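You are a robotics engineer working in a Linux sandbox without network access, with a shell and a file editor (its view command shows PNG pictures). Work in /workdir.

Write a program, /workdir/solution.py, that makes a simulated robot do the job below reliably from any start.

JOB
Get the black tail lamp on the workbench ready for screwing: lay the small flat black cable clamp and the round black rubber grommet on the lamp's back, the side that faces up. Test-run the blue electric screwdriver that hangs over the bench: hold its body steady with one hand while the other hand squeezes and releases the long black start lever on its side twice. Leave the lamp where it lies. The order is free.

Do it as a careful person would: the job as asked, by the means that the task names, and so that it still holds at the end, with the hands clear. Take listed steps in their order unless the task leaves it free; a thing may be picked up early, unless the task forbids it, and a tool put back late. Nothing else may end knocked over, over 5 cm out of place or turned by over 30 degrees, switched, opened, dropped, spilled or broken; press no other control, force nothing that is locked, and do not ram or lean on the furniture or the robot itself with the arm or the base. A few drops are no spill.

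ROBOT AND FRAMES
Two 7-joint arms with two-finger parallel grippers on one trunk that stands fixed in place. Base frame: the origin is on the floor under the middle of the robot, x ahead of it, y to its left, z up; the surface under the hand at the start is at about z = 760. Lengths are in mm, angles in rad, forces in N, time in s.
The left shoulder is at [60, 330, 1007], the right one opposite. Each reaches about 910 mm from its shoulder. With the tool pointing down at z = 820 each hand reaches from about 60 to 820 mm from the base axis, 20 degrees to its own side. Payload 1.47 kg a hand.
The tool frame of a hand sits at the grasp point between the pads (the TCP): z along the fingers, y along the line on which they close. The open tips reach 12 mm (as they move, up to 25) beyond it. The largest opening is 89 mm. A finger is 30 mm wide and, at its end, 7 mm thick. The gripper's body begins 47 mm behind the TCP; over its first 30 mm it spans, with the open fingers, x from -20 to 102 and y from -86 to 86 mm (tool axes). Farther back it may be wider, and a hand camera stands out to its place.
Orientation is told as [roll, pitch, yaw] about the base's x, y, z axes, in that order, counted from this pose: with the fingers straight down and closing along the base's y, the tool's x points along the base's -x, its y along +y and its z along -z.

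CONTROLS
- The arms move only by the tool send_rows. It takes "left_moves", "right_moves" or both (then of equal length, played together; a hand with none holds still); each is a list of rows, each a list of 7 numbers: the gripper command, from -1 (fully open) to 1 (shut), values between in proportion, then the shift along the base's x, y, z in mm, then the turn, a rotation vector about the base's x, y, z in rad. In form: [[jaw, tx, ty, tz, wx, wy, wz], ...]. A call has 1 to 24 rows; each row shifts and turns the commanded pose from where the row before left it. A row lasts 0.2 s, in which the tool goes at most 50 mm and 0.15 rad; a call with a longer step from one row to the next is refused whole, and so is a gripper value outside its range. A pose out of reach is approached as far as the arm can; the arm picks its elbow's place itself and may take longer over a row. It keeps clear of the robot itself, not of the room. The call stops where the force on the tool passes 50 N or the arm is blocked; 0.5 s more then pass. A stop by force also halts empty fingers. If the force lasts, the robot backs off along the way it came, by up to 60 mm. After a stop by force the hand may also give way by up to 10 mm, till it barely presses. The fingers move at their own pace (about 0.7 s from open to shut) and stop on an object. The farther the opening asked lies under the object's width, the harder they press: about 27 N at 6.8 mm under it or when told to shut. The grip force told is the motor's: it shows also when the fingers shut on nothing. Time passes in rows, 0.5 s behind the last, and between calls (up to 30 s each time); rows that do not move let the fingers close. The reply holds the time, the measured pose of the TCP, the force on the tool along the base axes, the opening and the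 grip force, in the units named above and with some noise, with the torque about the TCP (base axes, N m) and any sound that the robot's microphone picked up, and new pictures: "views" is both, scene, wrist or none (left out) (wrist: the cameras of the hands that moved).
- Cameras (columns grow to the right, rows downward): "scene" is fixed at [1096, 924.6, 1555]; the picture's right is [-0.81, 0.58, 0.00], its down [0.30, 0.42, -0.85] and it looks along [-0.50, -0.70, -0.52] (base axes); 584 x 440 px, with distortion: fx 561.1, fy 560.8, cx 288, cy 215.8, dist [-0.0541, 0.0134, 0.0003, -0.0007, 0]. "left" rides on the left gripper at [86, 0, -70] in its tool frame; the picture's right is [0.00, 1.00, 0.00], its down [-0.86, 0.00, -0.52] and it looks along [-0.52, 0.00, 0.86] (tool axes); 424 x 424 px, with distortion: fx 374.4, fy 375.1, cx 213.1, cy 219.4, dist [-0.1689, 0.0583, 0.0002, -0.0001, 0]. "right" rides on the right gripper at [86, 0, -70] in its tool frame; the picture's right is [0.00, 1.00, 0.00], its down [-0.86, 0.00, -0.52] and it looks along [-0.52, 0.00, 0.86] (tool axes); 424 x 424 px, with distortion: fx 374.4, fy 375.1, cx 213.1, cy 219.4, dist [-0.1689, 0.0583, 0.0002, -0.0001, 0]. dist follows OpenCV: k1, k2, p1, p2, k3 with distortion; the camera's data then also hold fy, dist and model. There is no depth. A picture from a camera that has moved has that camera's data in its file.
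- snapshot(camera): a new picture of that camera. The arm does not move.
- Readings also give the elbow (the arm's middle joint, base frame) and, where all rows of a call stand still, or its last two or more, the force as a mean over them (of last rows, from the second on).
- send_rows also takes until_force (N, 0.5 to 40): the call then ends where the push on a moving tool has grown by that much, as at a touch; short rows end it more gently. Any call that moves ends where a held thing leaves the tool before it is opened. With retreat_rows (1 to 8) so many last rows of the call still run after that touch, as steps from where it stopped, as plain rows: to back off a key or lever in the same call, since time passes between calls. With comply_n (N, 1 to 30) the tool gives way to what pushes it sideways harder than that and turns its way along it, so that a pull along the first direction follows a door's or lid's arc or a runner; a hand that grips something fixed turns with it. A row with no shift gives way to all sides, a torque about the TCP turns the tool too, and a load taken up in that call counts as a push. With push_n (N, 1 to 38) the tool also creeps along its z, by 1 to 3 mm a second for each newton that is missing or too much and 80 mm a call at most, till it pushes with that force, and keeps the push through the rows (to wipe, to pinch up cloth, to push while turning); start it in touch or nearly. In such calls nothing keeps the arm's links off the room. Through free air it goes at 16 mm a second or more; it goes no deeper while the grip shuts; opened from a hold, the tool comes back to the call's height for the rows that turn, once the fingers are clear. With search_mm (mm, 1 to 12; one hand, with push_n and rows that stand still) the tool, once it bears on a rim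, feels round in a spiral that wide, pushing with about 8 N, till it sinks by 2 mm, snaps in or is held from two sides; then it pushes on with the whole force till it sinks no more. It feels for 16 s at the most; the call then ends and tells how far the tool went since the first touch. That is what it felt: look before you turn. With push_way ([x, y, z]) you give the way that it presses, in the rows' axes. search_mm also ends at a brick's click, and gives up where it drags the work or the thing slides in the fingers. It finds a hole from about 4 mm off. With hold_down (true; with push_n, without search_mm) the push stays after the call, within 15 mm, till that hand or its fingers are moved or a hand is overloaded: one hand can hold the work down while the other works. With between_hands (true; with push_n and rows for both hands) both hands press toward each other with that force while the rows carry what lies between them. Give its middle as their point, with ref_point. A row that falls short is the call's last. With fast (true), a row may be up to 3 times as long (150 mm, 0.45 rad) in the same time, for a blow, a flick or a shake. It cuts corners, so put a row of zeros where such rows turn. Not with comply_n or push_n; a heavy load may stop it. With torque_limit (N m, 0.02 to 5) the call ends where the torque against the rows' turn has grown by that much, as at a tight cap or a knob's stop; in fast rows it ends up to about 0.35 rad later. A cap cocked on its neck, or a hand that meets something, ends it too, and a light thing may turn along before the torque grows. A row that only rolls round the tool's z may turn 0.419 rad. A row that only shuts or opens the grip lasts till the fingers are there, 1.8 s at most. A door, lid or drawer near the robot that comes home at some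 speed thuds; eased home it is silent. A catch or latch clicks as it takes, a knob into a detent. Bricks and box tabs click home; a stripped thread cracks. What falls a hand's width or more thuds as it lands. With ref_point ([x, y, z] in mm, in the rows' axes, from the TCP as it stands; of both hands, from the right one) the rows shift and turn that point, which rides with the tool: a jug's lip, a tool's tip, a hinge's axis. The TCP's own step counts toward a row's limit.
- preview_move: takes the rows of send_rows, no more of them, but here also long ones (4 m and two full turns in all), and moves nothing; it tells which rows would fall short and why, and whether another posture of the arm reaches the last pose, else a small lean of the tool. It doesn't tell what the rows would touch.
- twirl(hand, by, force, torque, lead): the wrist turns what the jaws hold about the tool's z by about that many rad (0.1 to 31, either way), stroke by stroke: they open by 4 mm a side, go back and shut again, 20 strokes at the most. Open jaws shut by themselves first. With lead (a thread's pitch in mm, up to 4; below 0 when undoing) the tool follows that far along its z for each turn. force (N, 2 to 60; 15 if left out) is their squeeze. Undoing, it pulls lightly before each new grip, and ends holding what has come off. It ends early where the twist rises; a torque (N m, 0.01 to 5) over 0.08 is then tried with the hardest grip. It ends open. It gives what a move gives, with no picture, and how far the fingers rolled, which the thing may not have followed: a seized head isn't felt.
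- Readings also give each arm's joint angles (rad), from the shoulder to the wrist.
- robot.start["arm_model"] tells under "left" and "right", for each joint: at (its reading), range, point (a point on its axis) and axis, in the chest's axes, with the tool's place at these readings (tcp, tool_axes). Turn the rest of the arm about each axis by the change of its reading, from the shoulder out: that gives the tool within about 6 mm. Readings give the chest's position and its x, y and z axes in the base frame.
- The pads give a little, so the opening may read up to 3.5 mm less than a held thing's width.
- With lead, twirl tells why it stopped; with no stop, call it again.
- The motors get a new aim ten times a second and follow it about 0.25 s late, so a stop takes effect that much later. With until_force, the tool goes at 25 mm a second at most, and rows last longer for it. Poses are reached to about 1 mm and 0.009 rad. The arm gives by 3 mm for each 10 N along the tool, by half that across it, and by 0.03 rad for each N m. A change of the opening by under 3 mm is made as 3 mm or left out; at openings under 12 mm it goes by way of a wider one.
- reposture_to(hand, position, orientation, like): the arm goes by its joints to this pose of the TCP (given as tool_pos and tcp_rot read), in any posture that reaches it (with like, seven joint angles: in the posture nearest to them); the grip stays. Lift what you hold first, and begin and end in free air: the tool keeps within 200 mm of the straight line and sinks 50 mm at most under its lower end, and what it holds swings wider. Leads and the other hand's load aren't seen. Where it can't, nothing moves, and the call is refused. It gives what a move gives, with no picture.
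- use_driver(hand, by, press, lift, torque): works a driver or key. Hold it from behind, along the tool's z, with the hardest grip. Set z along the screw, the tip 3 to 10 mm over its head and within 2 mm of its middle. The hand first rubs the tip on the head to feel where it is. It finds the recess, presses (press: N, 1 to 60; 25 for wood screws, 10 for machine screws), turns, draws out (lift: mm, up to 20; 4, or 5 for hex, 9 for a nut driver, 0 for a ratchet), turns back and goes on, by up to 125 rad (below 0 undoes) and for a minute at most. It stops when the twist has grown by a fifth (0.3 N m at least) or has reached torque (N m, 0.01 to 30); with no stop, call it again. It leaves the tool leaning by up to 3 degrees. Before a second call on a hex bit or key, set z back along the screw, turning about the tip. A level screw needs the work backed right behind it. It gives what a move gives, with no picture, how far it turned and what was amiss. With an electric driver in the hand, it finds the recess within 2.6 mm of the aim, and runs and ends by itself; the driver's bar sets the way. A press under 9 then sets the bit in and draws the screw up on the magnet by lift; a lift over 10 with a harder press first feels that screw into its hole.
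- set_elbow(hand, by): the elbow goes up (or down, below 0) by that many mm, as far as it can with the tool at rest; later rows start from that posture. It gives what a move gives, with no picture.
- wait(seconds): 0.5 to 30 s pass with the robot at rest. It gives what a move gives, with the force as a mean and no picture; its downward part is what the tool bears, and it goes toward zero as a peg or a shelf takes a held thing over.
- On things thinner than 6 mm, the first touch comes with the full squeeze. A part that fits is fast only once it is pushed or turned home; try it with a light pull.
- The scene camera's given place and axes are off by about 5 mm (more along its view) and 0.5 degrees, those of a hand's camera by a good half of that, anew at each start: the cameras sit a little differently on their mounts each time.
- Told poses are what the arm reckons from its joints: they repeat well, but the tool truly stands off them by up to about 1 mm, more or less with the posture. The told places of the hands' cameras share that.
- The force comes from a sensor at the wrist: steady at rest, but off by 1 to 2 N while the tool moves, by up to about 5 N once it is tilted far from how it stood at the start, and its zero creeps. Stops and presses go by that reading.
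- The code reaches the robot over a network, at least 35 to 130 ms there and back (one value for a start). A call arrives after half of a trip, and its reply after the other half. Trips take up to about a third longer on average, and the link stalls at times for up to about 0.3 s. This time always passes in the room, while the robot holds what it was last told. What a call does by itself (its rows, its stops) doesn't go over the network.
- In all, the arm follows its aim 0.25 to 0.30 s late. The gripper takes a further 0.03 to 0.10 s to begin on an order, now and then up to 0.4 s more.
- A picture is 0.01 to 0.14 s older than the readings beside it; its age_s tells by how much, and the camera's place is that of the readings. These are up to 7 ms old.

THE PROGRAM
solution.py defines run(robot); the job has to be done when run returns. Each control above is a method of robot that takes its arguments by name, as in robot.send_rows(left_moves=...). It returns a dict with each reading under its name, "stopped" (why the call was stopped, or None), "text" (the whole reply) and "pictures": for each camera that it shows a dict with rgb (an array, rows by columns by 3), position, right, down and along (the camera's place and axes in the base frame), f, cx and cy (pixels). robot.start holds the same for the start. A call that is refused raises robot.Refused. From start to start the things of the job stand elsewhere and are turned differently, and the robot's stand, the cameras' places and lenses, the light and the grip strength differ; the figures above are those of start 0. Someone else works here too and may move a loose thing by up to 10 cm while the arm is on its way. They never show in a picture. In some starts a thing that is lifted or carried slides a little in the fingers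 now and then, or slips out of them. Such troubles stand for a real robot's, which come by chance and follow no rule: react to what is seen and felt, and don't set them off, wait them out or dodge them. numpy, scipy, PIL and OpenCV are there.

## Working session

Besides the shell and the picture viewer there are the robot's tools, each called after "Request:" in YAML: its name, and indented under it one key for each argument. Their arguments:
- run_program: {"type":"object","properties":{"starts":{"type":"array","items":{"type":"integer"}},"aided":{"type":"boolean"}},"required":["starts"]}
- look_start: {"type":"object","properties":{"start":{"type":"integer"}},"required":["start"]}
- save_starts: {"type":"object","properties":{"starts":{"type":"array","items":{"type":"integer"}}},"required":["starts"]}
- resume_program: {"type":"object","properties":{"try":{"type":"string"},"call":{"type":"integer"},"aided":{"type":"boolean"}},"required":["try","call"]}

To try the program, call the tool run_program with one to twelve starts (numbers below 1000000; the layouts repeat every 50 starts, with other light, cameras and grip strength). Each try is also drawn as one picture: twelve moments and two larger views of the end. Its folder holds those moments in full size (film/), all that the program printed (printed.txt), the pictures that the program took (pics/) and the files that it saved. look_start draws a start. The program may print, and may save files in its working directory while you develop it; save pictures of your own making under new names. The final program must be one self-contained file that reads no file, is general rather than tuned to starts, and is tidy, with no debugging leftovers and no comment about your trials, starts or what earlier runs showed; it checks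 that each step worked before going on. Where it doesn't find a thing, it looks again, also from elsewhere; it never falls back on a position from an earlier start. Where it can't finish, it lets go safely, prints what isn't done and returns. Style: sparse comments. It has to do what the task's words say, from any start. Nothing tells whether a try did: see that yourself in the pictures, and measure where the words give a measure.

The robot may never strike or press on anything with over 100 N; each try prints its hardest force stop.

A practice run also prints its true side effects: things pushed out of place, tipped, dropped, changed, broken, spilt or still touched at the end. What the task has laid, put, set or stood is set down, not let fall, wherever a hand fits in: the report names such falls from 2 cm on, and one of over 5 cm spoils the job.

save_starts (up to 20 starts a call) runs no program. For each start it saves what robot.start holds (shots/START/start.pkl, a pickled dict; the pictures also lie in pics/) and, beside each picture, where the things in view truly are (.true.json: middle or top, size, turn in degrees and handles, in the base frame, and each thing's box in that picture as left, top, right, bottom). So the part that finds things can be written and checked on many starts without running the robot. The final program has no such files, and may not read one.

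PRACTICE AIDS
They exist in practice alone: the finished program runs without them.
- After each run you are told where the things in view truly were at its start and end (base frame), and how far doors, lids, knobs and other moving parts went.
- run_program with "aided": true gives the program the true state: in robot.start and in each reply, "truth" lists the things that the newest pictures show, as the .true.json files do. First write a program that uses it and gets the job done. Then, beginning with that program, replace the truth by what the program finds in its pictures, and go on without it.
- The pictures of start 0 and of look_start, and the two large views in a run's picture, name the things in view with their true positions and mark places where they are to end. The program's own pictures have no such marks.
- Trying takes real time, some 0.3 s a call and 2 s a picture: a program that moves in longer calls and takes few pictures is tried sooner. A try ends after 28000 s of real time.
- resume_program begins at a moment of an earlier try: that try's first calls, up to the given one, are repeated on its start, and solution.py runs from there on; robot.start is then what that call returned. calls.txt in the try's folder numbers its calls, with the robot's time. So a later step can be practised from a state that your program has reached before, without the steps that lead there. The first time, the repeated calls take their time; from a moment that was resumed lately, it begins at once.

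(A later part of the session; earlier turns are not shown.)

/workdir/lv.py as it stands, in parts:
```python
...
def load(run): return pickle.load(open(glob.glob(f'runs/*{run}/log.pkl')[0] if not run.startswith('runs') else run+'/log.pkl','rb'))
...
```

```bash
cd /workdir && grep -v "^  view" runs/012_start29/trace.txt | cut -c1-260 | awk '/^plan_grip/{n++} n>=1' | sed -n '1,2p;9,18p'; echo; grep -v "^  view" runs/012_start31/trace.txt | cut -c1-200 | grep -B7 -A3 "inspect_lamp RAISED"; ls runs/012_start29; sed -n '60,63p' runs/012_start29/calls.txt | cut -c1-300; cat kin.py
```

```text
plan_grip [] ((1.57 11 0.80 (4 8 13 18)) 25 [465.03, -136.67, -1.84] [465.03, -136.67, -1.84] 0.00 133.41) 
  #51 t87.9 r n17 uf- p[465.4, -136.6, 899.8] F[0.0, -0.3, 0.1] o24.8 g0.1  
pick [] right 
plan_spot [] ([424.01, 125.51, -0.79] 2.29) 
  #60 t104.4 r n9 uf- p[385.5, 123.8, 908.6] F[-0.1, -0.6, 0.1] o11.2 g27.7  
  #61 t105.2 r n3 uf- p[386.1, 124.3, 909.2] F[-0.2, -0.6, -0.1] o11.2 g27.8  
put RAISED Trouble('the right arm fell short of [371. 168. 910.]')
  #62 t106.4 r n3 uf- p[386.1, 124.3, 909.1] F[-0.2, -0.5, 0.0] o11.2 g28.2  
  #63 t107.2 r n3 uf- p[386.1, 124.3, 909.1] F[-0.1, -0.5, 0.0] o11.2 g28.2  
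  #64 t108.0 r n3 uf- p[385.9, 124.1, 910.1] F[0.3, -0.5, -0.3] o11.2 g28.3  
recover RAISED Trouble('the right arm fell short of [371. 168. 900.]')
  #65 t109.2 r n3 uf- p[386.0, 124.1, 910.1] F[0.3, -0.5, -0.2] o10.8 g27.9  

  #146 t264.5 r n3 uf- p[552.1, 22.5, 825.2] F[0.4, -0.4, 0.0] o35.1 g0.1  
  #147 t265.9 r n4 uf- p[552.1, 22.3, 854.7] F[0.4, -0.4, 0.0] o35.1 g0.0  
  #148 t267.1 r n3 uf- p[552.2, 22.1, 900.9] F[0.4, -0.4, 0.1] o35.1 g0.0  
  #149 t270.2 r n12 uf- p[539.7, 42.8, 969.4] F[0.4, -0.3, 0.1] o88.8 g0.0  
  #151 t272.7 r n9 uf- p[542.3, 56.4, 970.6] F[0.6, -0.4, 0.1] o88.8 g0.0  
  #153 t274.0 r n9 uf- p[545.7, 56.8, 970.9] F[0.6, -0.5, 0.1] o88.8 g0.1  
  #154 t275.8 r n6 uf- p[557.5, 52.7, 971.5] F[0.1, -0.2, -0.1] o88.8 g0.0  
inspect_lamp RAISED Trouble('the right arm fell short of [555.  62. 970.]')
put RAISED Trouble('the right arm fell short of [555.  62. 970.]')
recover [] None 
  #155 t280.1 r n18 uf- p[268.7, -520.3, 1091.0] F[0.5, -0.4, -0.1] o88.8 g0.0  
calls.txt
film
film.png
log.pkl
pics
printed.txt
solution.py
trace.txt
60 104.4 s send_rows
61 105.2 s send_rows
62 106.4 s send_rows
63 107.2 s send_rows
import numpy as np, pickle
from scipy.spatial.transform import Rotation as Rot
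from scipy.optimize import least_squares
from base import aim, DOWN, Rz
M = pickle.load(open('shots/0/start.pkl','rb'))['arm_model']
def fk(h,q):
    m=M[h]; R=np.eye(3); t=np.array([0,0,1007.]); pts=[]
    for a,p,d in zip(m['axis'],m['point'],np.array(q)-m['at']):
        p=np.array(p); pts.append(R@p+t); Q=Rot.from_rotvec(np.array(a)*d).as_matrix()
        t=t+R@(p-Q@p); R=R@Q
    return R@np.array(m['tcp'])+t, R@np.array(m['tool_axes']).T, np.array(pts)
def ik(h,p,R,q0,w=0.5):
    lo,hi=np.array(M[h]['range']).T
    def f(q):
        a,B,_=fk(h,q); return np.r_[a-p,300*Rot.from_matrix(B@R.T).as_rotvec(),w*(q-q0)]
    r=least_squares(f,np.clip(q0,lo+.01,hi-.01),bounds=(lo,hi)); return r.x,np.linalg.norm(r.fun[:6])
if __name__=='__main__':
    np.set_printoptions(precision=2,suppress=True,linewidth=200)
    for h,hd,q0 in (('left',-43,[0.4,-0.5,0,1.5,0,0,0]),('right',47,[0.6,0.5,0,1.5,0,0,0])):
      for D in ([683,70],[783,70],[783,120]):
        for dip in (0,15,30):
          for back in (200,0):
            R=aim(np.radians(hd),np.radians(dip),True); p=np.array([*D,900.])-back*R[:,2]
            q,e=ik(h,p,R,np.array(q0,float)); print(h,D,dip,back,q,round(e,1),fk(h,q)[2][[3,4]].round().tolist())
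```

View /workdir/runs/012_start29/film.png

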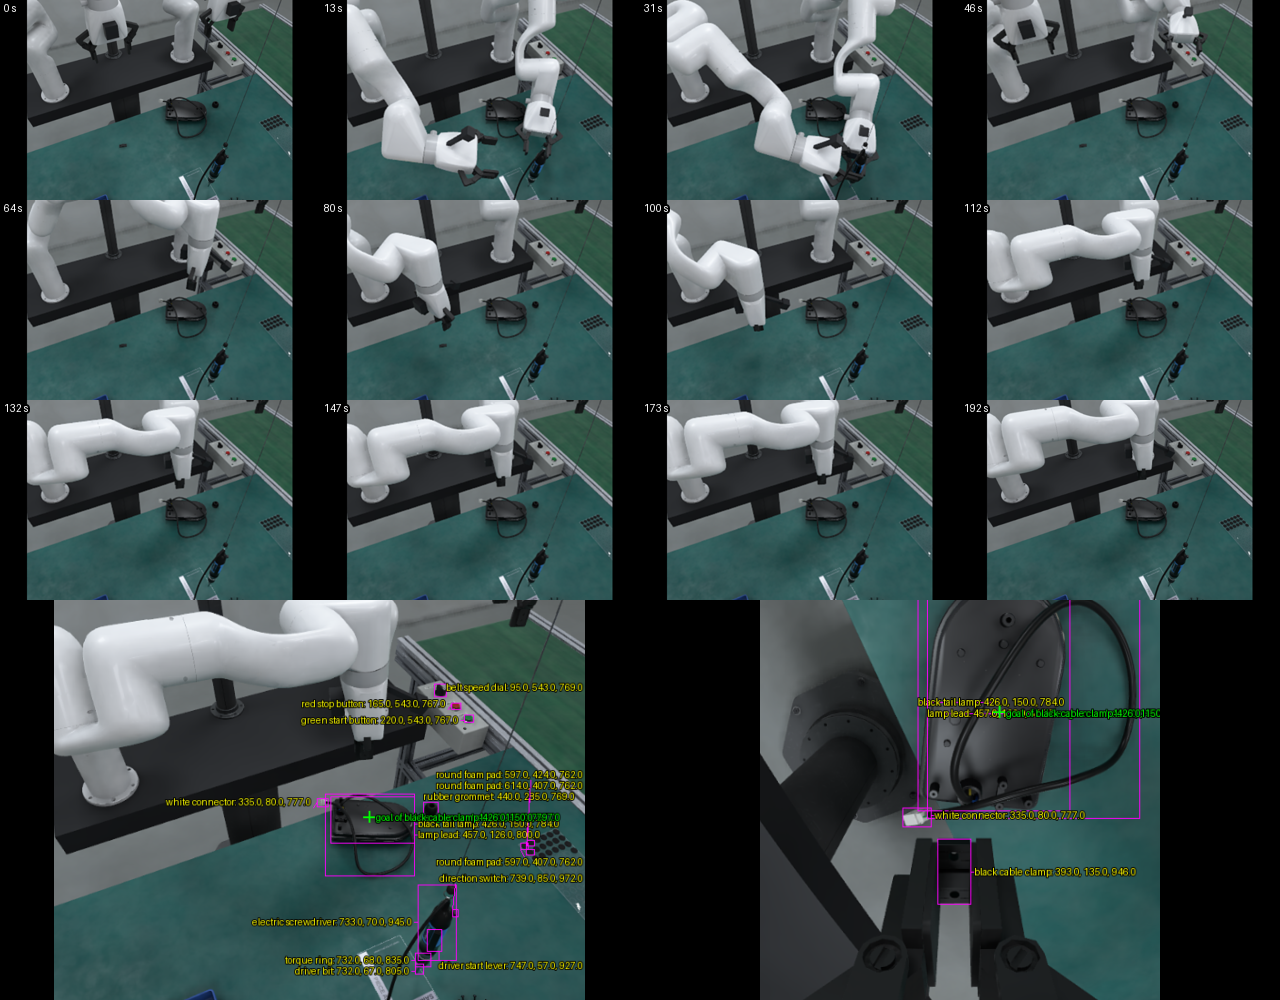

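```bash
cd /workdir && cat > solution.py <<'E'
import numpy as np
def run(robot):
    s=robot.start
    print(s['text'][:700]); print(s['right_joint angles'], s['right_elbow'], s['right_tcp_rot'])
    print(robot.preview_move(right_moves=[[1,-15,44,0,0,0,0]])['text'][:500])
E
python -c "
import pickle;M=pickle.load(open('shots/0/start.pkl','rb'))['arm_model'];print(M['right']['range']);print(M['left']['range'])"
```

```text
[[-3.05433, 3.05433], [-2.02458, 2.05949], [-3.05433, 3.05433], [-0.05236, 3.15905], [-3.05433, 3.05433], [-1.65806, 3.10669], [-3.05433, 3.05433]]
[[-3.05433, 3.05433], [-2.02458, 2.05949], [-3.05433, 3.05433], [-0.05236, 3.15905], [-3.05433, 3.05433], [-1.65806, 3.10669], [-3.05433, 3.05433]]
```

Request:
resume_program:
  try: "012_start29"
  call: 60

```text
start 29: the program ran to its end; ended at 105 s after 1 calls; force stops 0; side effects: clamp is still touched; picture: runs/013_start29/film.png
truly, at the start (base frame, mm): rubber grommet middle [440.0, 285.0, 769.0], turned -103.0 degrees; black tail lamp middle [426.0, 150.0, 784.0], turned 152.0 degrees; black cable clamp middle [465.0, -136.0, 763.0], turned -15.0 degrees; electric screwdriver middle [733.0, 70.0, 944.0], turned -95.0 degrees; driver start lever middle [747.0, 57.0, 927.0], turned to -0.0 degrees (shut 0.0, open 4.0); lamp lead middle [457.0, 126.0, 800.0]; white connector middle [335.0, 80.0, 777.0], turned 160.0 degrees; connector latch middle [332.0, 74.0, 776.0], turned to -0.0 degrees (shut 0.0, open 4.0); round foam pad middle [597.0, 407.0, 762.0], turned -102.0 degrees; round foam pad middle [597.0, 424.0, 762.0], turned -102.0 degrees; round foam pad middle [614.0, 407.0, 762.0], turned -102.0 degrees; round foam pad middle [597.0, 441.0, 762.0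], turned -102.0 degrees; direction switch middle [739.0, 86.0, 971.0], slid to 0.0 (shut 0.0, open 7.0); round foam pad middle [614.0, 424.0, 762.0], turned -102.0 degrees; green start button middle [220.0, 543.0, 767.0], slid to -0.0 (shut 0.0, open 4.0); round foam pad middle [597.0, 458.0, 762.0], turned -102.0 degrees
truly, at the end (base frame, mm): rubber grommet middle [440.0, 285.0, 769.0], turned -103.0 degrees; black tail lamp middle [426.0, 150.0, 784.0], turned 152.0 degrees; black cable clamp middle [386.0, 124.0, 887.0], turned -15.0 degrees; electric screwdriver middle [733.0, 70.0, 945.0], turned -95.0 degrees; driver start lever middle [747.0, 57.0, 927.0], turned to -0.0 degrees (shut 0.0, open 4.0); lamp lead middle [457.0, 126.0, 800.0]; white connector middle [335.0, 80.0, 777.0], turned 160.0 degrees; green start button middle [220.0, 543.0, 767.0], slid to -0.0 (shut 0.0, open 4.0); red stop button middle [165.0, 543.0, 767.0], slid to -0.0 (shut 0.0, open 4.0); torque ring middle [732.0, 68.0, 835.0], turned to 90.0 degrees (shut 0.0, open 180.0); direction switch middle [739.0, 85.0, 972.0], slid to 0.0 (shut 0.0, open 7.0); driver bit middle [732.0, 67.0, 805.0], turned to 22312.2 degrees (shut 0.0, open 360.0); belt speed dial middle [95.0, 543.0, 769.0], turned to 0.0 degrees (shut 0.0, open 120.0); round foam pad middle [597.0, 407.0, 762.0], turned -102.0 degrees; round foam pad middle [614.0, 407.0, 762.0], turned -102.0 degrees; round foam pad middle [597.0, 424.0, 762.0], turned -102.0 degrees
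truly, parts that move: driver start lever turns from 0 (shut) to 4 (open) degrees: -0 at the start, -0 to 4 on the way, -0 at the end; connector latch turns from 0 (shut) to 4 (open) degrees: -0 at the start, -0 to -0 on the way, -0 at the end; direction switch slides from 0 (shut) to 7 (open) mm: 0 at the start, 0 to 0 on the way, 0 at the end; green start button slides from 0 (shut) to 4 (open) mm: -0 at the start, -0 to -0 on the way, -0 at the end; torque ring turns from 0 (shut) to 180 (open) degrees: 90 at the start, 90 to 90 on the way, 90 at the end; driver bit turns from 0 (shut) to 360 (open) degrees: 0 at the start, 0 to 22312.2 on the way, 22312.2 at the end; feeder switch turns from -12 (shut) to 12 (open) degrees: -12 at the start, -12 to -12 on the way, -12 at the end; feeder speed knob turns from 0 (shut) to 180 (open) degrees: 0 at the start, 0 to 0 on the way, 0 at the end
t: 104.4
left_tool_pos: [269.3, 519.8, 1090.1]
left_tcp_rot: [0.004, 0.004, 1.234]
left_force: [0.0, -0.2, 0.2]
left_torque: [0.03, 0.01, 0.0]
left_opening: 88.9
left_gripper_force: 0.1
left_joint angles: [0.283, -0.89, -0.593, 2.229, -0.452, 1.7, -2.087]
left_elbow: [-124.0, 414.0, 1225.0]
right_tool_pos: [385.8, 123.6, 908.8]
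right_tcp_rot: [0.001, 0.003, -1.845]
right_force: [-0.1, -0.6, 0.1]
right_torque: [0.08, -0.01, 0.0]
right_opening: 11.2
right_gripper_force: 27.7
right_joint angles: [3.063, -1.117, -1.564, 1.684, -1.119, 1.525, 0.298]
right_elbow: [326.1, -298.0, 1135.9]
right hand out of reach, approached as far as the arm can: row 7 (row 7: joint 1 at its end (1 is at the shoulde
[3.063, -1.117, -1.564, 1.684, -1.119, 1.525, 0.298] [326.1, -298.0, 1135.9] [0.001, 0.003, -1.845]
right hand would fall short: row 1 (row 1: joint 1 at its end (1 is at the shoulder); short by 46.0 mm and 0.0 rad; another posture of the arm reaches the last pose)
```

Request:
resume_program:
  try: "012_start31"
  call: 153

```text
start 31: the program ran to its end; ended at 274 s after 1 calls; force stops 0; side effects: none; picture: runs/014_start31/film.png
truly, at the start (base frame, mm): rubber grommet middle [650.0, 164.0, 769.0], turned -32.0 degrees; black tail lamp middle [553.0, 45.0, 784.0], turned -3.0 degrees; black cable clamp middle [579.0, -309.0, 763.0], turned 162.0 degrees; electric screwdriver middle [783.0, 70.0, 944.0], turned -95.0 degrees; driver start lever middle [797.0, 57.0, 927.0], turned to -0.0 degrees (shut 0.0, open 4.0); lamp lead middle [541.0, 86.0, 800.0]; direction switch middle [789.0, 86.0, 971.0], slid to 0.0 (shut 0.0, open 7.0); white connector middle [630.0, 9.0, 776.0], turned -139.0 degrees; round foam pad middle [647.0, 407.0, 762.0], turned -102.0 degrees; torque ring middle [782.0, 68.0, 834.0], turned to 90.0 degrees (shut 0.0, open 180.0)
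truly, at the end (base frame, mm): rubber grommet middle [552.0, 23.0, 803.0], turned -158.0 degrees; black tail lamp middle [553.0, 45.0, 784.0], turned -3.0 degrees; black cable clamp middle [536.0, 68.0, 797.0], turned -150.0 degrees; electric screwdriver middle [784.0, 70.0, 944.0], turned -95.0 degrees; driver start lever middle [797.0, 58.0, 926.0], turned to -0.0 degrees (shut 0.0, open 4.0); lamp lead middle [541.0, 86.0, 800.0]; white connector middle [630.0, 10.0, 777.0], turned -139.0 degrees; direction switch middle [790.0, 86.0, 971.0], slid to 0.0 (shut 0.0, open 7.0); torque ring middle [782.0, 69.0, 834.0], turned to 90.0 degrees (shut 0.0, open 180.0); driver bit middle [782.0, 68.0, 804.0], turned to 22252.7 degrees (shut 0.0, open 360.0); round foam pad middle [647.0, 407.0, 762.0], turned -102.0 degrees; round foam pad middle [664.0, 407.0, 762.0], turned -102.0 degrees; round foam pad middle [681.0, 407.0, 762.0], turned -102.0 degrees; round foam pad middle [647.0, 424.0, 762.0], turned -102.0 degrees; black screw middle [700.0, -298.0, 766.0], turned 109.0 degrees; round foam pad middle [664.0, 424.0, 762.0], turned -102.0 degrees
truly, parts that move: driver start lever turns from 0 (shut) to 4 (open) degrees: -0 at the start, -0 to 4 on the way, -0 at the end; direction switch slides from 0 (shut) to 7 (open) mm: 0 at the start, 0 to 0 on the way, 0 at the end; torque ring turns from 0 (shut) to 180 (open) degrees: 90 at the start, 90 to 90 on the way, 90 at the end; driver bit turns from 0 (shut) to 360 (open) degrees: 0 at the start, 0 to 22252.7 on the way, 22252.7 at the end; tool drawer slides from 0 (shut) to 270 (open) mm: 0 at the start, 0 to 0 on the way, 0 at the end; cleaning drawer slides from 0 (shut) to 270 (open) mm: 0 at the start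, 0 to 0 on the way, 0 at the end
t: 274.0
left_tool_pos: [268.8, 520.6, 1089.7]
left_tcp_rot: [-0.002, 0.002, 1.239]
left_force: [-0.4, 0.5, 0.5]
left_torque: [-0.08, -0.06, 0.0]
left_opening: 88.8
left_gripper_force: 0.2
left_joint angles: [0.295, -0.904, -0.599, 2.232, -0.463, 1.702, -2.073]
left_elbow: [-126.0, 417.1, 1221.9]
right_tool_pos: [545.7, 56.6, 971.0]
right_tcp_rot: [0.004, 0.001, -0.97]
right_force: [0.6, -0.5, 0.1]
right_torque: [0.07, 0.09, 0.0]
right_opening: 88.8
right_gripper_force: 0.0
right_joint angles: [3.063, -1.115, -1.573, 1.236, -1.138, 1.71, -0.984]
right_elbow: [325.9, -298.1, 1136.0]
right hand out of reach, approached as far as the arm can: row 3 (row 3: joint 1 at its end (1 is at the should
[3.063, -1.115, -1.573, 1.236, -1.138, 1.71, -0.984] [325.9, -298.1, 1136.0] [0.004, 0.001, -0.97]
right hand would fall short: row 1 (row 1: joint 1 at its end (1 is at the shoulder); short by 46.0 mm and 0.0 rad; another posture of the arm reaches the last pose)
```

```bash
cd /workdir && ls && wc -l main.py && sed -n 1,420p main.py
```

```text
base.py
dat.py
devtail.py
faults.py
gather.py
geo.py
kin.py
lv.py
main.py
main_v1.py
mk.py
mont.py
pics
rs.py
runs
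shots
show.py
solution.py
start0
summ.py
t1.py
t2.py
t3.py
t4.py
t5.py
t6.py
t7.py
v
vis.py
vis_old.py
1086 main.py
"""Test-run the hanging screwdriver, then lay the cable clamp and the grommet on the lamp's back."""
import warnings
from collections import namedtuple

import cv2
import numpy as np
from scipy import ndimage
from scipy.optimize import minimize
from scipy.spatial.transform import Rotation

BENCH = 760.0
BACK = BENCH + 34
CARRY = BENCH + 140
OPEN = 88.8
REACH = 705.0
DOWN = np.diag([-1.0, 1.0, -1.0])
SLEEVE_RADIUS, SLEEVE_LENGTH = 13.7, 55.0


class Trouble(Exception):
    pass


# Geometry

def unit(angle):
    return np.array([np.cos(angle), np.sin(angle), 0.0])


def wrap(angle):
    return (angle + np.pi) % (2 * np.pi) - np.pi


def turn_z(angle):
    c, s = np.cos(angle), np.sin(angle)
    return np.array([[c, -s, 0], [s, c, 0], [0, 0, 1.0]])


def level_axes(heading, dip):
    """Tool axes with the fingers pointing along heading and the camera on top."""
    z = np.cos(dip) * unit(heading) - [0, 0, np.sin(dip)]
    y = unit(heading - np.pi / 2)
    return np.column_stack([np.cross(y, z), y, z])


def tip_reach(opening):
    return np.sqrt(55 ** 2 - (35.5 - (OPEN - opening) / 2) ** 2) - 30


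def ring(radius, z, n=20):
    return np.array([radius * unit(a) + [0, 0, z] for a in np.arange(n) * 2 * np.pi / n])


def box(x, y, z0, z1):
    return np.array([[i * x / 2, j * y / 2, z] for i in (-1, 1) for j in (-1, 1) for z in (z0, z1)])


def patch(x, y0, y1, step=3.5):
    xs = np.linspace(-x, x, int(2 * x / step) + 2)
    ys = np.linspace(y0, y1, int((y1 - y0) / step) + 2)
    return np.array([[a, b, 0] for a in xs for b in ys])


def plane(centre, half, step, z):
    xs = centre[0] + np.arange(-half[0], half[0] + step / 2, step)
    ys = centre[1] + np.arange(-half[1], half[1] + step / 2, step)
    return np.stack(np.broadcast_arrays(xs[None], ys[:, None], float(z)), -1)


def posed(shape, pose, z=BENCH):
    return shape @ turn_z(pose[2]).T + [pose[0], pose[1], z]


def spread(shape, poses):
    """Plan positions of a shape's points at each of many poses."""
    c, s = np.cos(poses[:, 2:]), np.sin(poses[:, 2:])
    return np.stack([poses[:, :1] + c * shape[:, 0] - s * shape[:, 1],
                     poses[:, 1:2] + s * shape[:, 0] + c * shape[:, 1]], -1)


def filled(shape):
    """Points spread over a convex shape's plan."""
    edge = shape[cv2.convexHull(shape[:, :2].astype(np.float32), returnPoints=False)[:, 0]]
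    if len(edge) < 8:
        edge = np.vstack([edge + share * (np.roll(edge, 1, 0) - edge) for share in (0, 0.25, 0.5, 0.75)])
    return np.vstack([edge.mean(0) + share * (edge - edge.mean(0)) for share in (1, 0.6, 0.2)])


def gap(a, b):
    return float(np.hypot(a[0] - b[0], a[1] - b[1]))


def lamp_outline(inset, z):
    nose = [(inset - 47) * unit(a) + [0, -36, z] for a in np.linspace(0, np.pi, 15)]
    heel = [[side * (x - inset), y - inset, z] for side in (-1, 1) for x, y in ((50, 78), (45, 83))]
    return np.vstack([nose, heel])


LAMP = np.vstack([lamp_outline(2, 5), lamp_outline(0, 14), lamp_outline(2.5, 28), lamp_outline(6, 34)])
# x, y, radius, height above the back
POSTS = np.array([[0, -58, 4, 10], [-36, 65, 3.5, 13], [36, 65, 3.5, 13], [-15, 55, 3, 12], [-15, 73, 3, 12],
                  [9, 66, 9, 14], [0, -44, 3, 6], [29, 30, 2.5, 4], [27, -35, 2.5, 2], [-27, -35, 2.5, 2]])
GROMMET = np.vstack([ring(13, 0), ring(14, 4), ring(14, 11), ring(10, 19)])
CLAMP = np.vstack([box(11, 28, 0, 3.5), box(11, 9, 0, 6)])
# height above the tip, half width, inner and outer face from the pad
FINGER = [(0, 15, 0, 7), (6, 9, 7, 13), (30, 13, 0, 18), (44, 7, 18, 34), (56, 7, 34, 55)]
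HAND_PLAN = np.vstack([patch(14, -86, 86, 28), patch(62, -25, 25, 25), patch(23, -22, 22, 22) - [82, 0, 0]])

# turn: from the part's own yaw; lift: of the tips above its base; slides: how far off its middle the pads may sit
Grip = namedtuple('Grip', 'turn width lift slides')
# The dark spot, or pair of spots, by which a part shows on the black lamp
Spots = namedtuple('Spots', 'apart heights radius moat contrast')
Part = namedtuple('Part', 'name shape height turns grips spots')
Hold = namedtuple('Hold', 'part grip body origin floor')
PARTS = [
    Part('cable clamp', CLAMP, 6, np.radians(np.arange(0, 180, 15)),
         [Grip(np.pi / 2, 11, 0.8, (4, 8, 13, 18)), Grip(0, 28, 0.6, (4, 8))], Spots(18, (2, 3.5, 5), 1, 3.5, 0.21)),
    Part('rubber grommet', GROMMET, 19, [0.0],
         [Grip(a, 28, 3.0, (3, 6)) for a in np.radians(np.arange(0, 180, 15))], Spots(0, (6,), 10, 20, 0.5)),
]


# Pictures

def ramp(values, zero, one):
    return np.clip((values - zero) / (one - zero), 0, 1).astype(np.float32)


def disc(radius):
    return cv2.getStructuringElement(cv2.MORPH_ELLIPSE, (2 * radius + 1,) * 2)


def sample(image, pixels):
    flat = np.asarray(pixels, np.float32).reshape(-1, 2)
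    padded = np.vstack([flat, np.zeros((-len(flat) % 512, 2), np.float32)]).reshape(-1, 512, 2)
    return cv2.remap(image, padded, None, cv2.INTER_LINEAR).ravel()[:len(flat)].reshape(pixels.shape[:-1])


class View:
    """One picture of a hand's camera, and the pixel maps drawn from it."""

    def __init__(self, picture, axes, opening, mount):
        self.origin = np.asarray(picture['position'], float)
        self.frame = np.array([picture['right'], picture['down'], picture['along']], float)
        self.focal = np.array([picture['f'], picture.get('fy', picture['f'])])
        self.centre = np.array([picture['cx'], picture['cy']])
        self.dist = np.asarray(picture.get('dist', np.zeros(5)), float)
        self.axes, self.mount = axes, np.zeros(3)
        self.draw_layers(cv2.GaussianBlur(np.asarray(picture['rgb'], np.float32), (0, 0), 0.8))
        self.hide_fingers(opening)
        self.mount = np.array(mount, float)

    def draw_layers(self, rgb):
        r, g, b = cv2.split(rgb)
        chroma, blueness = (g - r) / (g + r + 8), (b - g) / (b + g + 8)
        green = (chroma > 0.17) & (np.abs(blueness) < 0.13)
        if green.sum() < 500:
            raise Trouble('the bench mat is not in view')
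        level, tint, shade = (np.median(layer[green]) for layer in (chroma, blueness, g))
        plain = ramp(np.abs(blueness - tint), 0.14, 0.08) * ramp(chroma, -0.2, -0.1)
        self.mat = plain * ramp(chroma, 0.08, level - 0.06) * ramp(g / shade, 0.35, 0.55)
        self.grey = plain * (1 - self.mat) * ramp(g / shade, 2.2, 1.7)
        self.black = self.grey * ramp(g / shade, 1.3, 1.0)
        self.blue = ramp(blueness - tint, 0.08, 0.14) * ramp(chroma, 0.2, 0.28) * ramp(b / shade, 0.6, 0.9)
        light = np.log(cv2.GaussianBlur(rgb.mean(2), (0, 0), 0.6) + 12)
        self.slope = np.hypot(cv2.Sobel(light, -1, 1, 0), cv2.Sobel(light, -1, 0, 1)) / 8
        self.hollow = cv2.morphologyEx(light, cv2.MORPH_BLACKHAT, disc(8))
        self.light = light

    def hide_fingers(self, opening):
        self.open = np.ones_like(self.mat)
        tcp = self.origin - self.axes @ [86, 0, -70]
        for side in (-1, 1):
            finger = np.array([[x, side * (opening / 2 + y), tip_reach(opening) + z] for x in (-18, 19)
                               for y, z in ((-4, 3), (11, 3), (24, -35), (24, -55), (-4, -55))])
            self.open[self.hull_mask(tcp + finger @ self.axes.T) > 0] = 0
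        if opening < 32:
            held = box(36, opening, -10, tip_reach(opening) + 12)
            self.open[self.hull_mask(tcp + held @ self.axes.T) > 0] = 0

    def place(self):
        return self.origin + self.axes @ self.mount

    def project(self, points):
        p = (points - self.place()) @ self.frame.T
        depth = np.maximum(p[..., 2], 1e-3)
        x, y = p[..., 0] / depth, p[..., 1] / depth
        k1, k2, p1, p2, k3 = self.dist
        r2 = np.minimum(x * x + y * y, 1.3)
        gain = 1 + r2 * (k1 + r2 * (k2 + r2 * k3))
        u = x * gain + 2 * p1 * x * y + p2 * (r2 + 2 * x * x)
        v = y * gain + p1 * (r2 + 2 * y * y) + 2 * p2 * x * y
        return np.clip(np.stack([u, v], -1) * self.focal + self.centre, -3000, 3000).astype(np.float32)

    def ray(self, pixel):
        k = np.array([[self.focal[0], 0, self.centre[0]], [0, self.focal[1], self.centre[1]], [0, 0, 1]])
        x, y = cv2.undistortPoints(np.array([[pixel]], float), k, self.dist)[0, 0]
        way = np.array([x, y, 1.0]) @ self.frame
        return way / np.linalg.norm(way)

    def hull(self, points):
        return cv2.convexHull(self.project(points))[:, 0]

    def hull_mask(self, points):
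        return cv2.fillConvexPoly(np.zeros(self.mat.shape, np.uint8), np.round(self.hull(points)).astype(np.int32), 1)

    def rim(self, points, reach):
        """Pixels just inside and just outside the outline of a convex body."""
        hull = self.hull(points)
        loop = np.vstack([hull, hull[:1]])
        along = np.r_[0, np.cumsum(np.linalg.norm(np.diff(loop, axis=0), axis=1))]
        at = (np.arange(96) + 0.5) / 96 * along[-1]
        rim = np.stack([np.interp(at, along, loop[:, i]) for i in (0, 1)], -1)
        tangent = np.roll(rim, -1, 0) - np.roll(rim, 1, 0)
        out = tangent[:, ::-1] * [1, -1] / (np.linalg.norm(tangent, axis=1, keepdims=True) + 1e-6)
        out *= np.sign(np.sum(out * (rim - rim.mean(0))))
        pixels = reach * self.focal[0] / np.linalg.norm(points.mean(0) - self.place())
        offsets = pixels * np.array([0.15, 0.4, 0.7, 1.0])[:, None, None] * out
        return rim - offsets, rim + offsets


def finger_offset(views):
    """How far the camera sits sideways off its told place, from the symmetry of the open fingers."""
    fingers = np.min([view.black for view in views], 0) > 0.5
    centre, middles = views[0].centre, []
    split = int(centre[0])
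    for row in fingers[int(centre[1]) + 85:int(centre[1]) + 125]:
        left, right = np.flatnonzero(row[:split]), np.flatnonzero(row[split:])
        if len(left) and len(right):
            middles.append((left[-1] + split + right[0]) / 2)
    offset = (centre[0] - np.median(middles)) * 122 / views[0].focal[0] if middles else 0.0
    return float(offset) if abs(offset) < 8 else 0.0


# Finding the lamp and the parts

def on_mat(views, points, reach, layer='black'):
    """How cleanly a body's outline parts the given layer from the mat."""
    total = weight = 0.0
    for view in views:
        inside, outside = view.rim(points, reach)
        seen = sample(view.open, outside).min(0)
        total += seen @ (sample(getattr(view, layer), inside) + sample(view.mat, outside) - 1).mean(0)
        weight += seen.sum()
    return total / max(weight, 60)


def bare_share(view, points):
    """The share of a body's outline that shows the mat."""
    inside = view.hull_mask(points) * view.open
    return np.sum(inside * view.mat) / max(inside.sum(), 100)


def post_shade(views, pose, reach):
    """How dark the flanks of the lamp's posts show, against the back beside them."""
    feet = posed(POSTS[:7, [0, 1, 3]] * [1, 1, 0.3], pose, BACK)
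    total = weight = 0.0
    for view in views:
        toward = (view.place() - feet) * [1, 1, 0]
        toward /= np.linalg.norm(toward, axis=1, keepdims=True)
        flanks = feet + 0.8 * POSTS[:7, 2:3] * toward
        pixels = view.project(flanks + ring(reach / 3, 0, 6)[:, None])
        seen = sample(view.open, pixels)
        total += np.sum(seen * np.minimum(sample(view.hollow, pixels), 0.7))
        weight += seen.sum()
    return total / max(weight, 24)


def lamp_mark(views, pose, reach):
    return on_mat(views, posed(LAMP, pose), reach, 'grey') + post_shade(views, pose, reach)


def fit(views, mark, pose, span, reaches, align=False):
    """Climb mark(pose, reach) over x, y and turn; with align, also over the camera's offset on its mount."""
    def cost(q):
        if align:
            for view in views:
                view.mount = np.array([q[3], q[4], 0])
        return -mark(np.array([q[0], q[1], q[2] / span]), reach) + 4e-4 * np.sum(q[3:] ** 2)

    q = np.r_[pose[:2], pose[2] * span, views[0].mount[:2] if align else []]
    for reach in reaches:
        simplex = np.vstack([q, q + np.eye(len(q)) * reach / 2])
        q = minimize(cost, q, method='Nelder-Mead',
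                     options={'initial_simplex': simplex, 'xatol': 0.05, 'fatol': 3e-4, 'maxfev': 250}).x
    score = -cost(q)
    return np.array([q[0], q[1], q[2] / span]), score


def fit_lamp(views, pose, reaches=(10, 4), align=False):
    return fit(views, lambda p, reach: lamp_mark(views, p, reach), pose, 80, reaches, align)


def fit_part(views, part, pose, reaches=(4,), align=False):
    return fit(views, lambda p, reach: on_mat(views, posed(part.shape, p), reach), pose, 14, reaches, align)


def footprint(shape, angle, step, half, grow=0.0):
    size = 2 * int(half / step) + 1
    corners = cv2.convexHull((posed(shape, [0, 0, angle])[:, :2] / step + size // 2).astype(np.float32))
    mask = cv2.fillConvexPoly(np.zeros((size, size), np.uint8), np.round(corners * 16).astype(np.int32), 1, shift=4)
    return (ndimage.distance_transform_edt(1 - mask) * step <= grow).astype(np.float32)


def top_map(views, grid, layer):
    """Mean over the views of a pixel map, laid on a level grid, and where any view saw it."""
    total = weight = 0
    for view in views:
        pixels = view.project(grid)
        seen = sample(view.open, pixels)
        total, weight = total + seen * sample(getattr(view, layer), pixels), weight + seen
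    return (total / np.maximum(weight, 1e-3)).astype(np.float32), (weight > 0.5).astype(np.float32)


def blobs(views, shape, grid, turns, count, layer):
    """Poses where a blob of the shape's plan stands on free mat, best first."""
    step = grid[0, 1, 0] - grid[0, 0, 0]
    (blob, seen), (mat, _) = top_map(views, grid, layer), top_map(views, grid, 'mat')
    span = np.linalg.norm(shape[:, :2], axis=1).max()
    scores = []
    for turn in turns:
        inner, near, far = (footprint(shape, turn, step, span + 16, grow) for grow in (0, 2, 7 + span / 12))
        body, moat = (cv2.filter2D(m * seen, -1, k) / np.maximum(cv2.filter2D(seen, -1, k), 0.7 * k.sum())
                      for m, k in ((blob, inner), (mat, far - near)))
        scores.append(body ** 2 * moat)
    best, which = np.max(scores, 0), np.argmax(scores, 0)
    poses = []
    while len(poses) < count and best.max() > 0.1:
        i = np.unravel_index(best.argmax(), best.shape)
        poses.append(np.array([*grid[i][:2], turns[which[i]]]))
        best[np.linalg.norm(grid - grid[i], axis=-1) < span] = 0
    return poses


def ranked(fits):
    return sorted(fits, key=lambda found: -found[1])


def spot_lamp(views, centre, half):
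    poses = blobs(views, LAMP, plane(centre, half, 4, BACK - 8), np.radians(np.arange(0, 360, 10)), 3, 'grey')
    return ranked(fit_lamp(views, pose + [0, 0, flip]) for pose in poses for flip in (0, np.pi))


def spot_part(views, part, centre, half, count=6):
    poses = blobs(views, part.shape, plane(centre, half, 1.5, BENCH + part.height / 2), part.turns, count, 'black')
    return ranked(fit_part(views, part, pose) for pose in poses)


def spot_on_back(views, part, lamp):
    """Best pose of a part on the lamp's back, and its contrast as a share of the least that counts."""
    spots, step = part.spots, 0.5
    grid = plane((0, 0), (64, 98), step, 0)
    allowed = np.zeros(grid.shape[:2], np.uint8)
    cv2.fillConvexPoly(allowed, cv2.convexHull(((lamp_outline(7, 0) - grid[0, 0])[:, :2] / step).astype(np.int32)), 1)
    for x, y, radius, _ in POSTS[:7]:
        allowed[np.hypot(grid[..., 0] - x, grid[..., 1] - y) < radius + 2.5 + spots.radius / 2] = 0

    def shifted(image, offset):
        return np.roll(image, -np.round(offset[1::-1] / step).astype(int), (0, 1))

    core, found = disc(int(spots.radius / step)), []
    for height in spots.heights:
        light = top_map(views, posed(grid, lamp, BACK + height), 'light')[0]
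        moat = np.sort([shifted(light, offset) for offset in ring(spots.moat, 0, 12)], 0)[2]
        dark = allowed * (moat - cv2.filter2D(light, -1, core / core.sum()))
        for turn in np.radians(np.arange(0, 180, 4 if spots.apart else 180)):
            offset = spots.apart / 2 * unit(turn + np.pi / 2)
            both = np.minimum(shifted(dark, offset), shifted(dark, -offset))
            place = posed(grid[np.unravel_index(both.argmax(), both.shape)], lamp)
            found.append((np.array([place[0], place[1], lamp[2] + turn]), both.max() / spots.contrast))
    return ranked(found)[0]


def free_mat(views):
    """Places near the middle of the bench with bare mat all round."""
    grid = plane((480, 0), (180, 260), 4, BENCH)
    mat, seen = top_map(views, grid, 'mat')
    room = 4 * ndimage.distance_transform_edt(np.pad(mat * seen > 0.7, 1))[1:-1, 1:-1]
    return grid[room >= min(60, room.max())]


# What stands in the way

class Relief:
    """Heights over a square of bench: of the firm things known to stand there, and of all that the views carve out."""

    HALF = 110

    def __init__(self, views, centre, floor, lamp, leave_out=None):
        self.grid = plane(centre, (self.HALF, self.HALF), 1, 0)
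        clutter = [self.clutter(view, lamp) for view in views]
        others = clutter if leave_out is None else [mask * (1 - cv2.dilate(view.hull_mask(leave_out), disc(5)))
                                                    for view, mask in zip(views, clutter)]
        heights = np.arange(floor + 4, BENCH + 102, 2)
        cells = np.array([self.carve(views, clutter, others, z) for z in heights])
        labels, count = ndimage.label(cells, np.ones((3, 3, 3)))
        real = np.bincount(labels.ravel(), minlength=count + 1) > 400
        if leave_out is None:
            real[np.unique(labels[0])] = True
        self.top = ((cells & real[labels]) * heights[:, None, None]).max(0)
        self.firm, self.fields = np.zeros_like(self.top), {}
        self.add(posed(LAMP, lamp))
        for x, y, radius, height in POSTS:
            self.add(posed(ring(radius, height) + [x, y, 0], lamp, BACK))

    @staticmethod
    def clutter(view, lamp):
        rough = cv2.morphologyEx(((view.slope > 0.045) | (view.hollow > 0.25)).astype(np.uint8),
                                 cv2.MORPH_CLOSE, disc(4))
        on_lamp = view.hull_mask(posed(LAMP, lamp)) > 0
        near_edge = cv2.dilate(rough, disc(5)) > 0
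        return cv2.dilate(np.where(on_lamp, rough, near_edge & (view.mat < 0.5)).astype(np.uint8), disc(1))

    def carve(self, views, clutter, others, z):
        free = seen = taken = 0
        for view, mask, other in zip(views, clutter, others):
            pixels = view.project(self.grid + [0, 0, z])
            in_view = sample(view.open, pixels) > 0.9
            free = free + (in_view & (sample(mask, pixels) == 0))
            taken = taken + (in_view & (sample(other, pixels) > 0))
```

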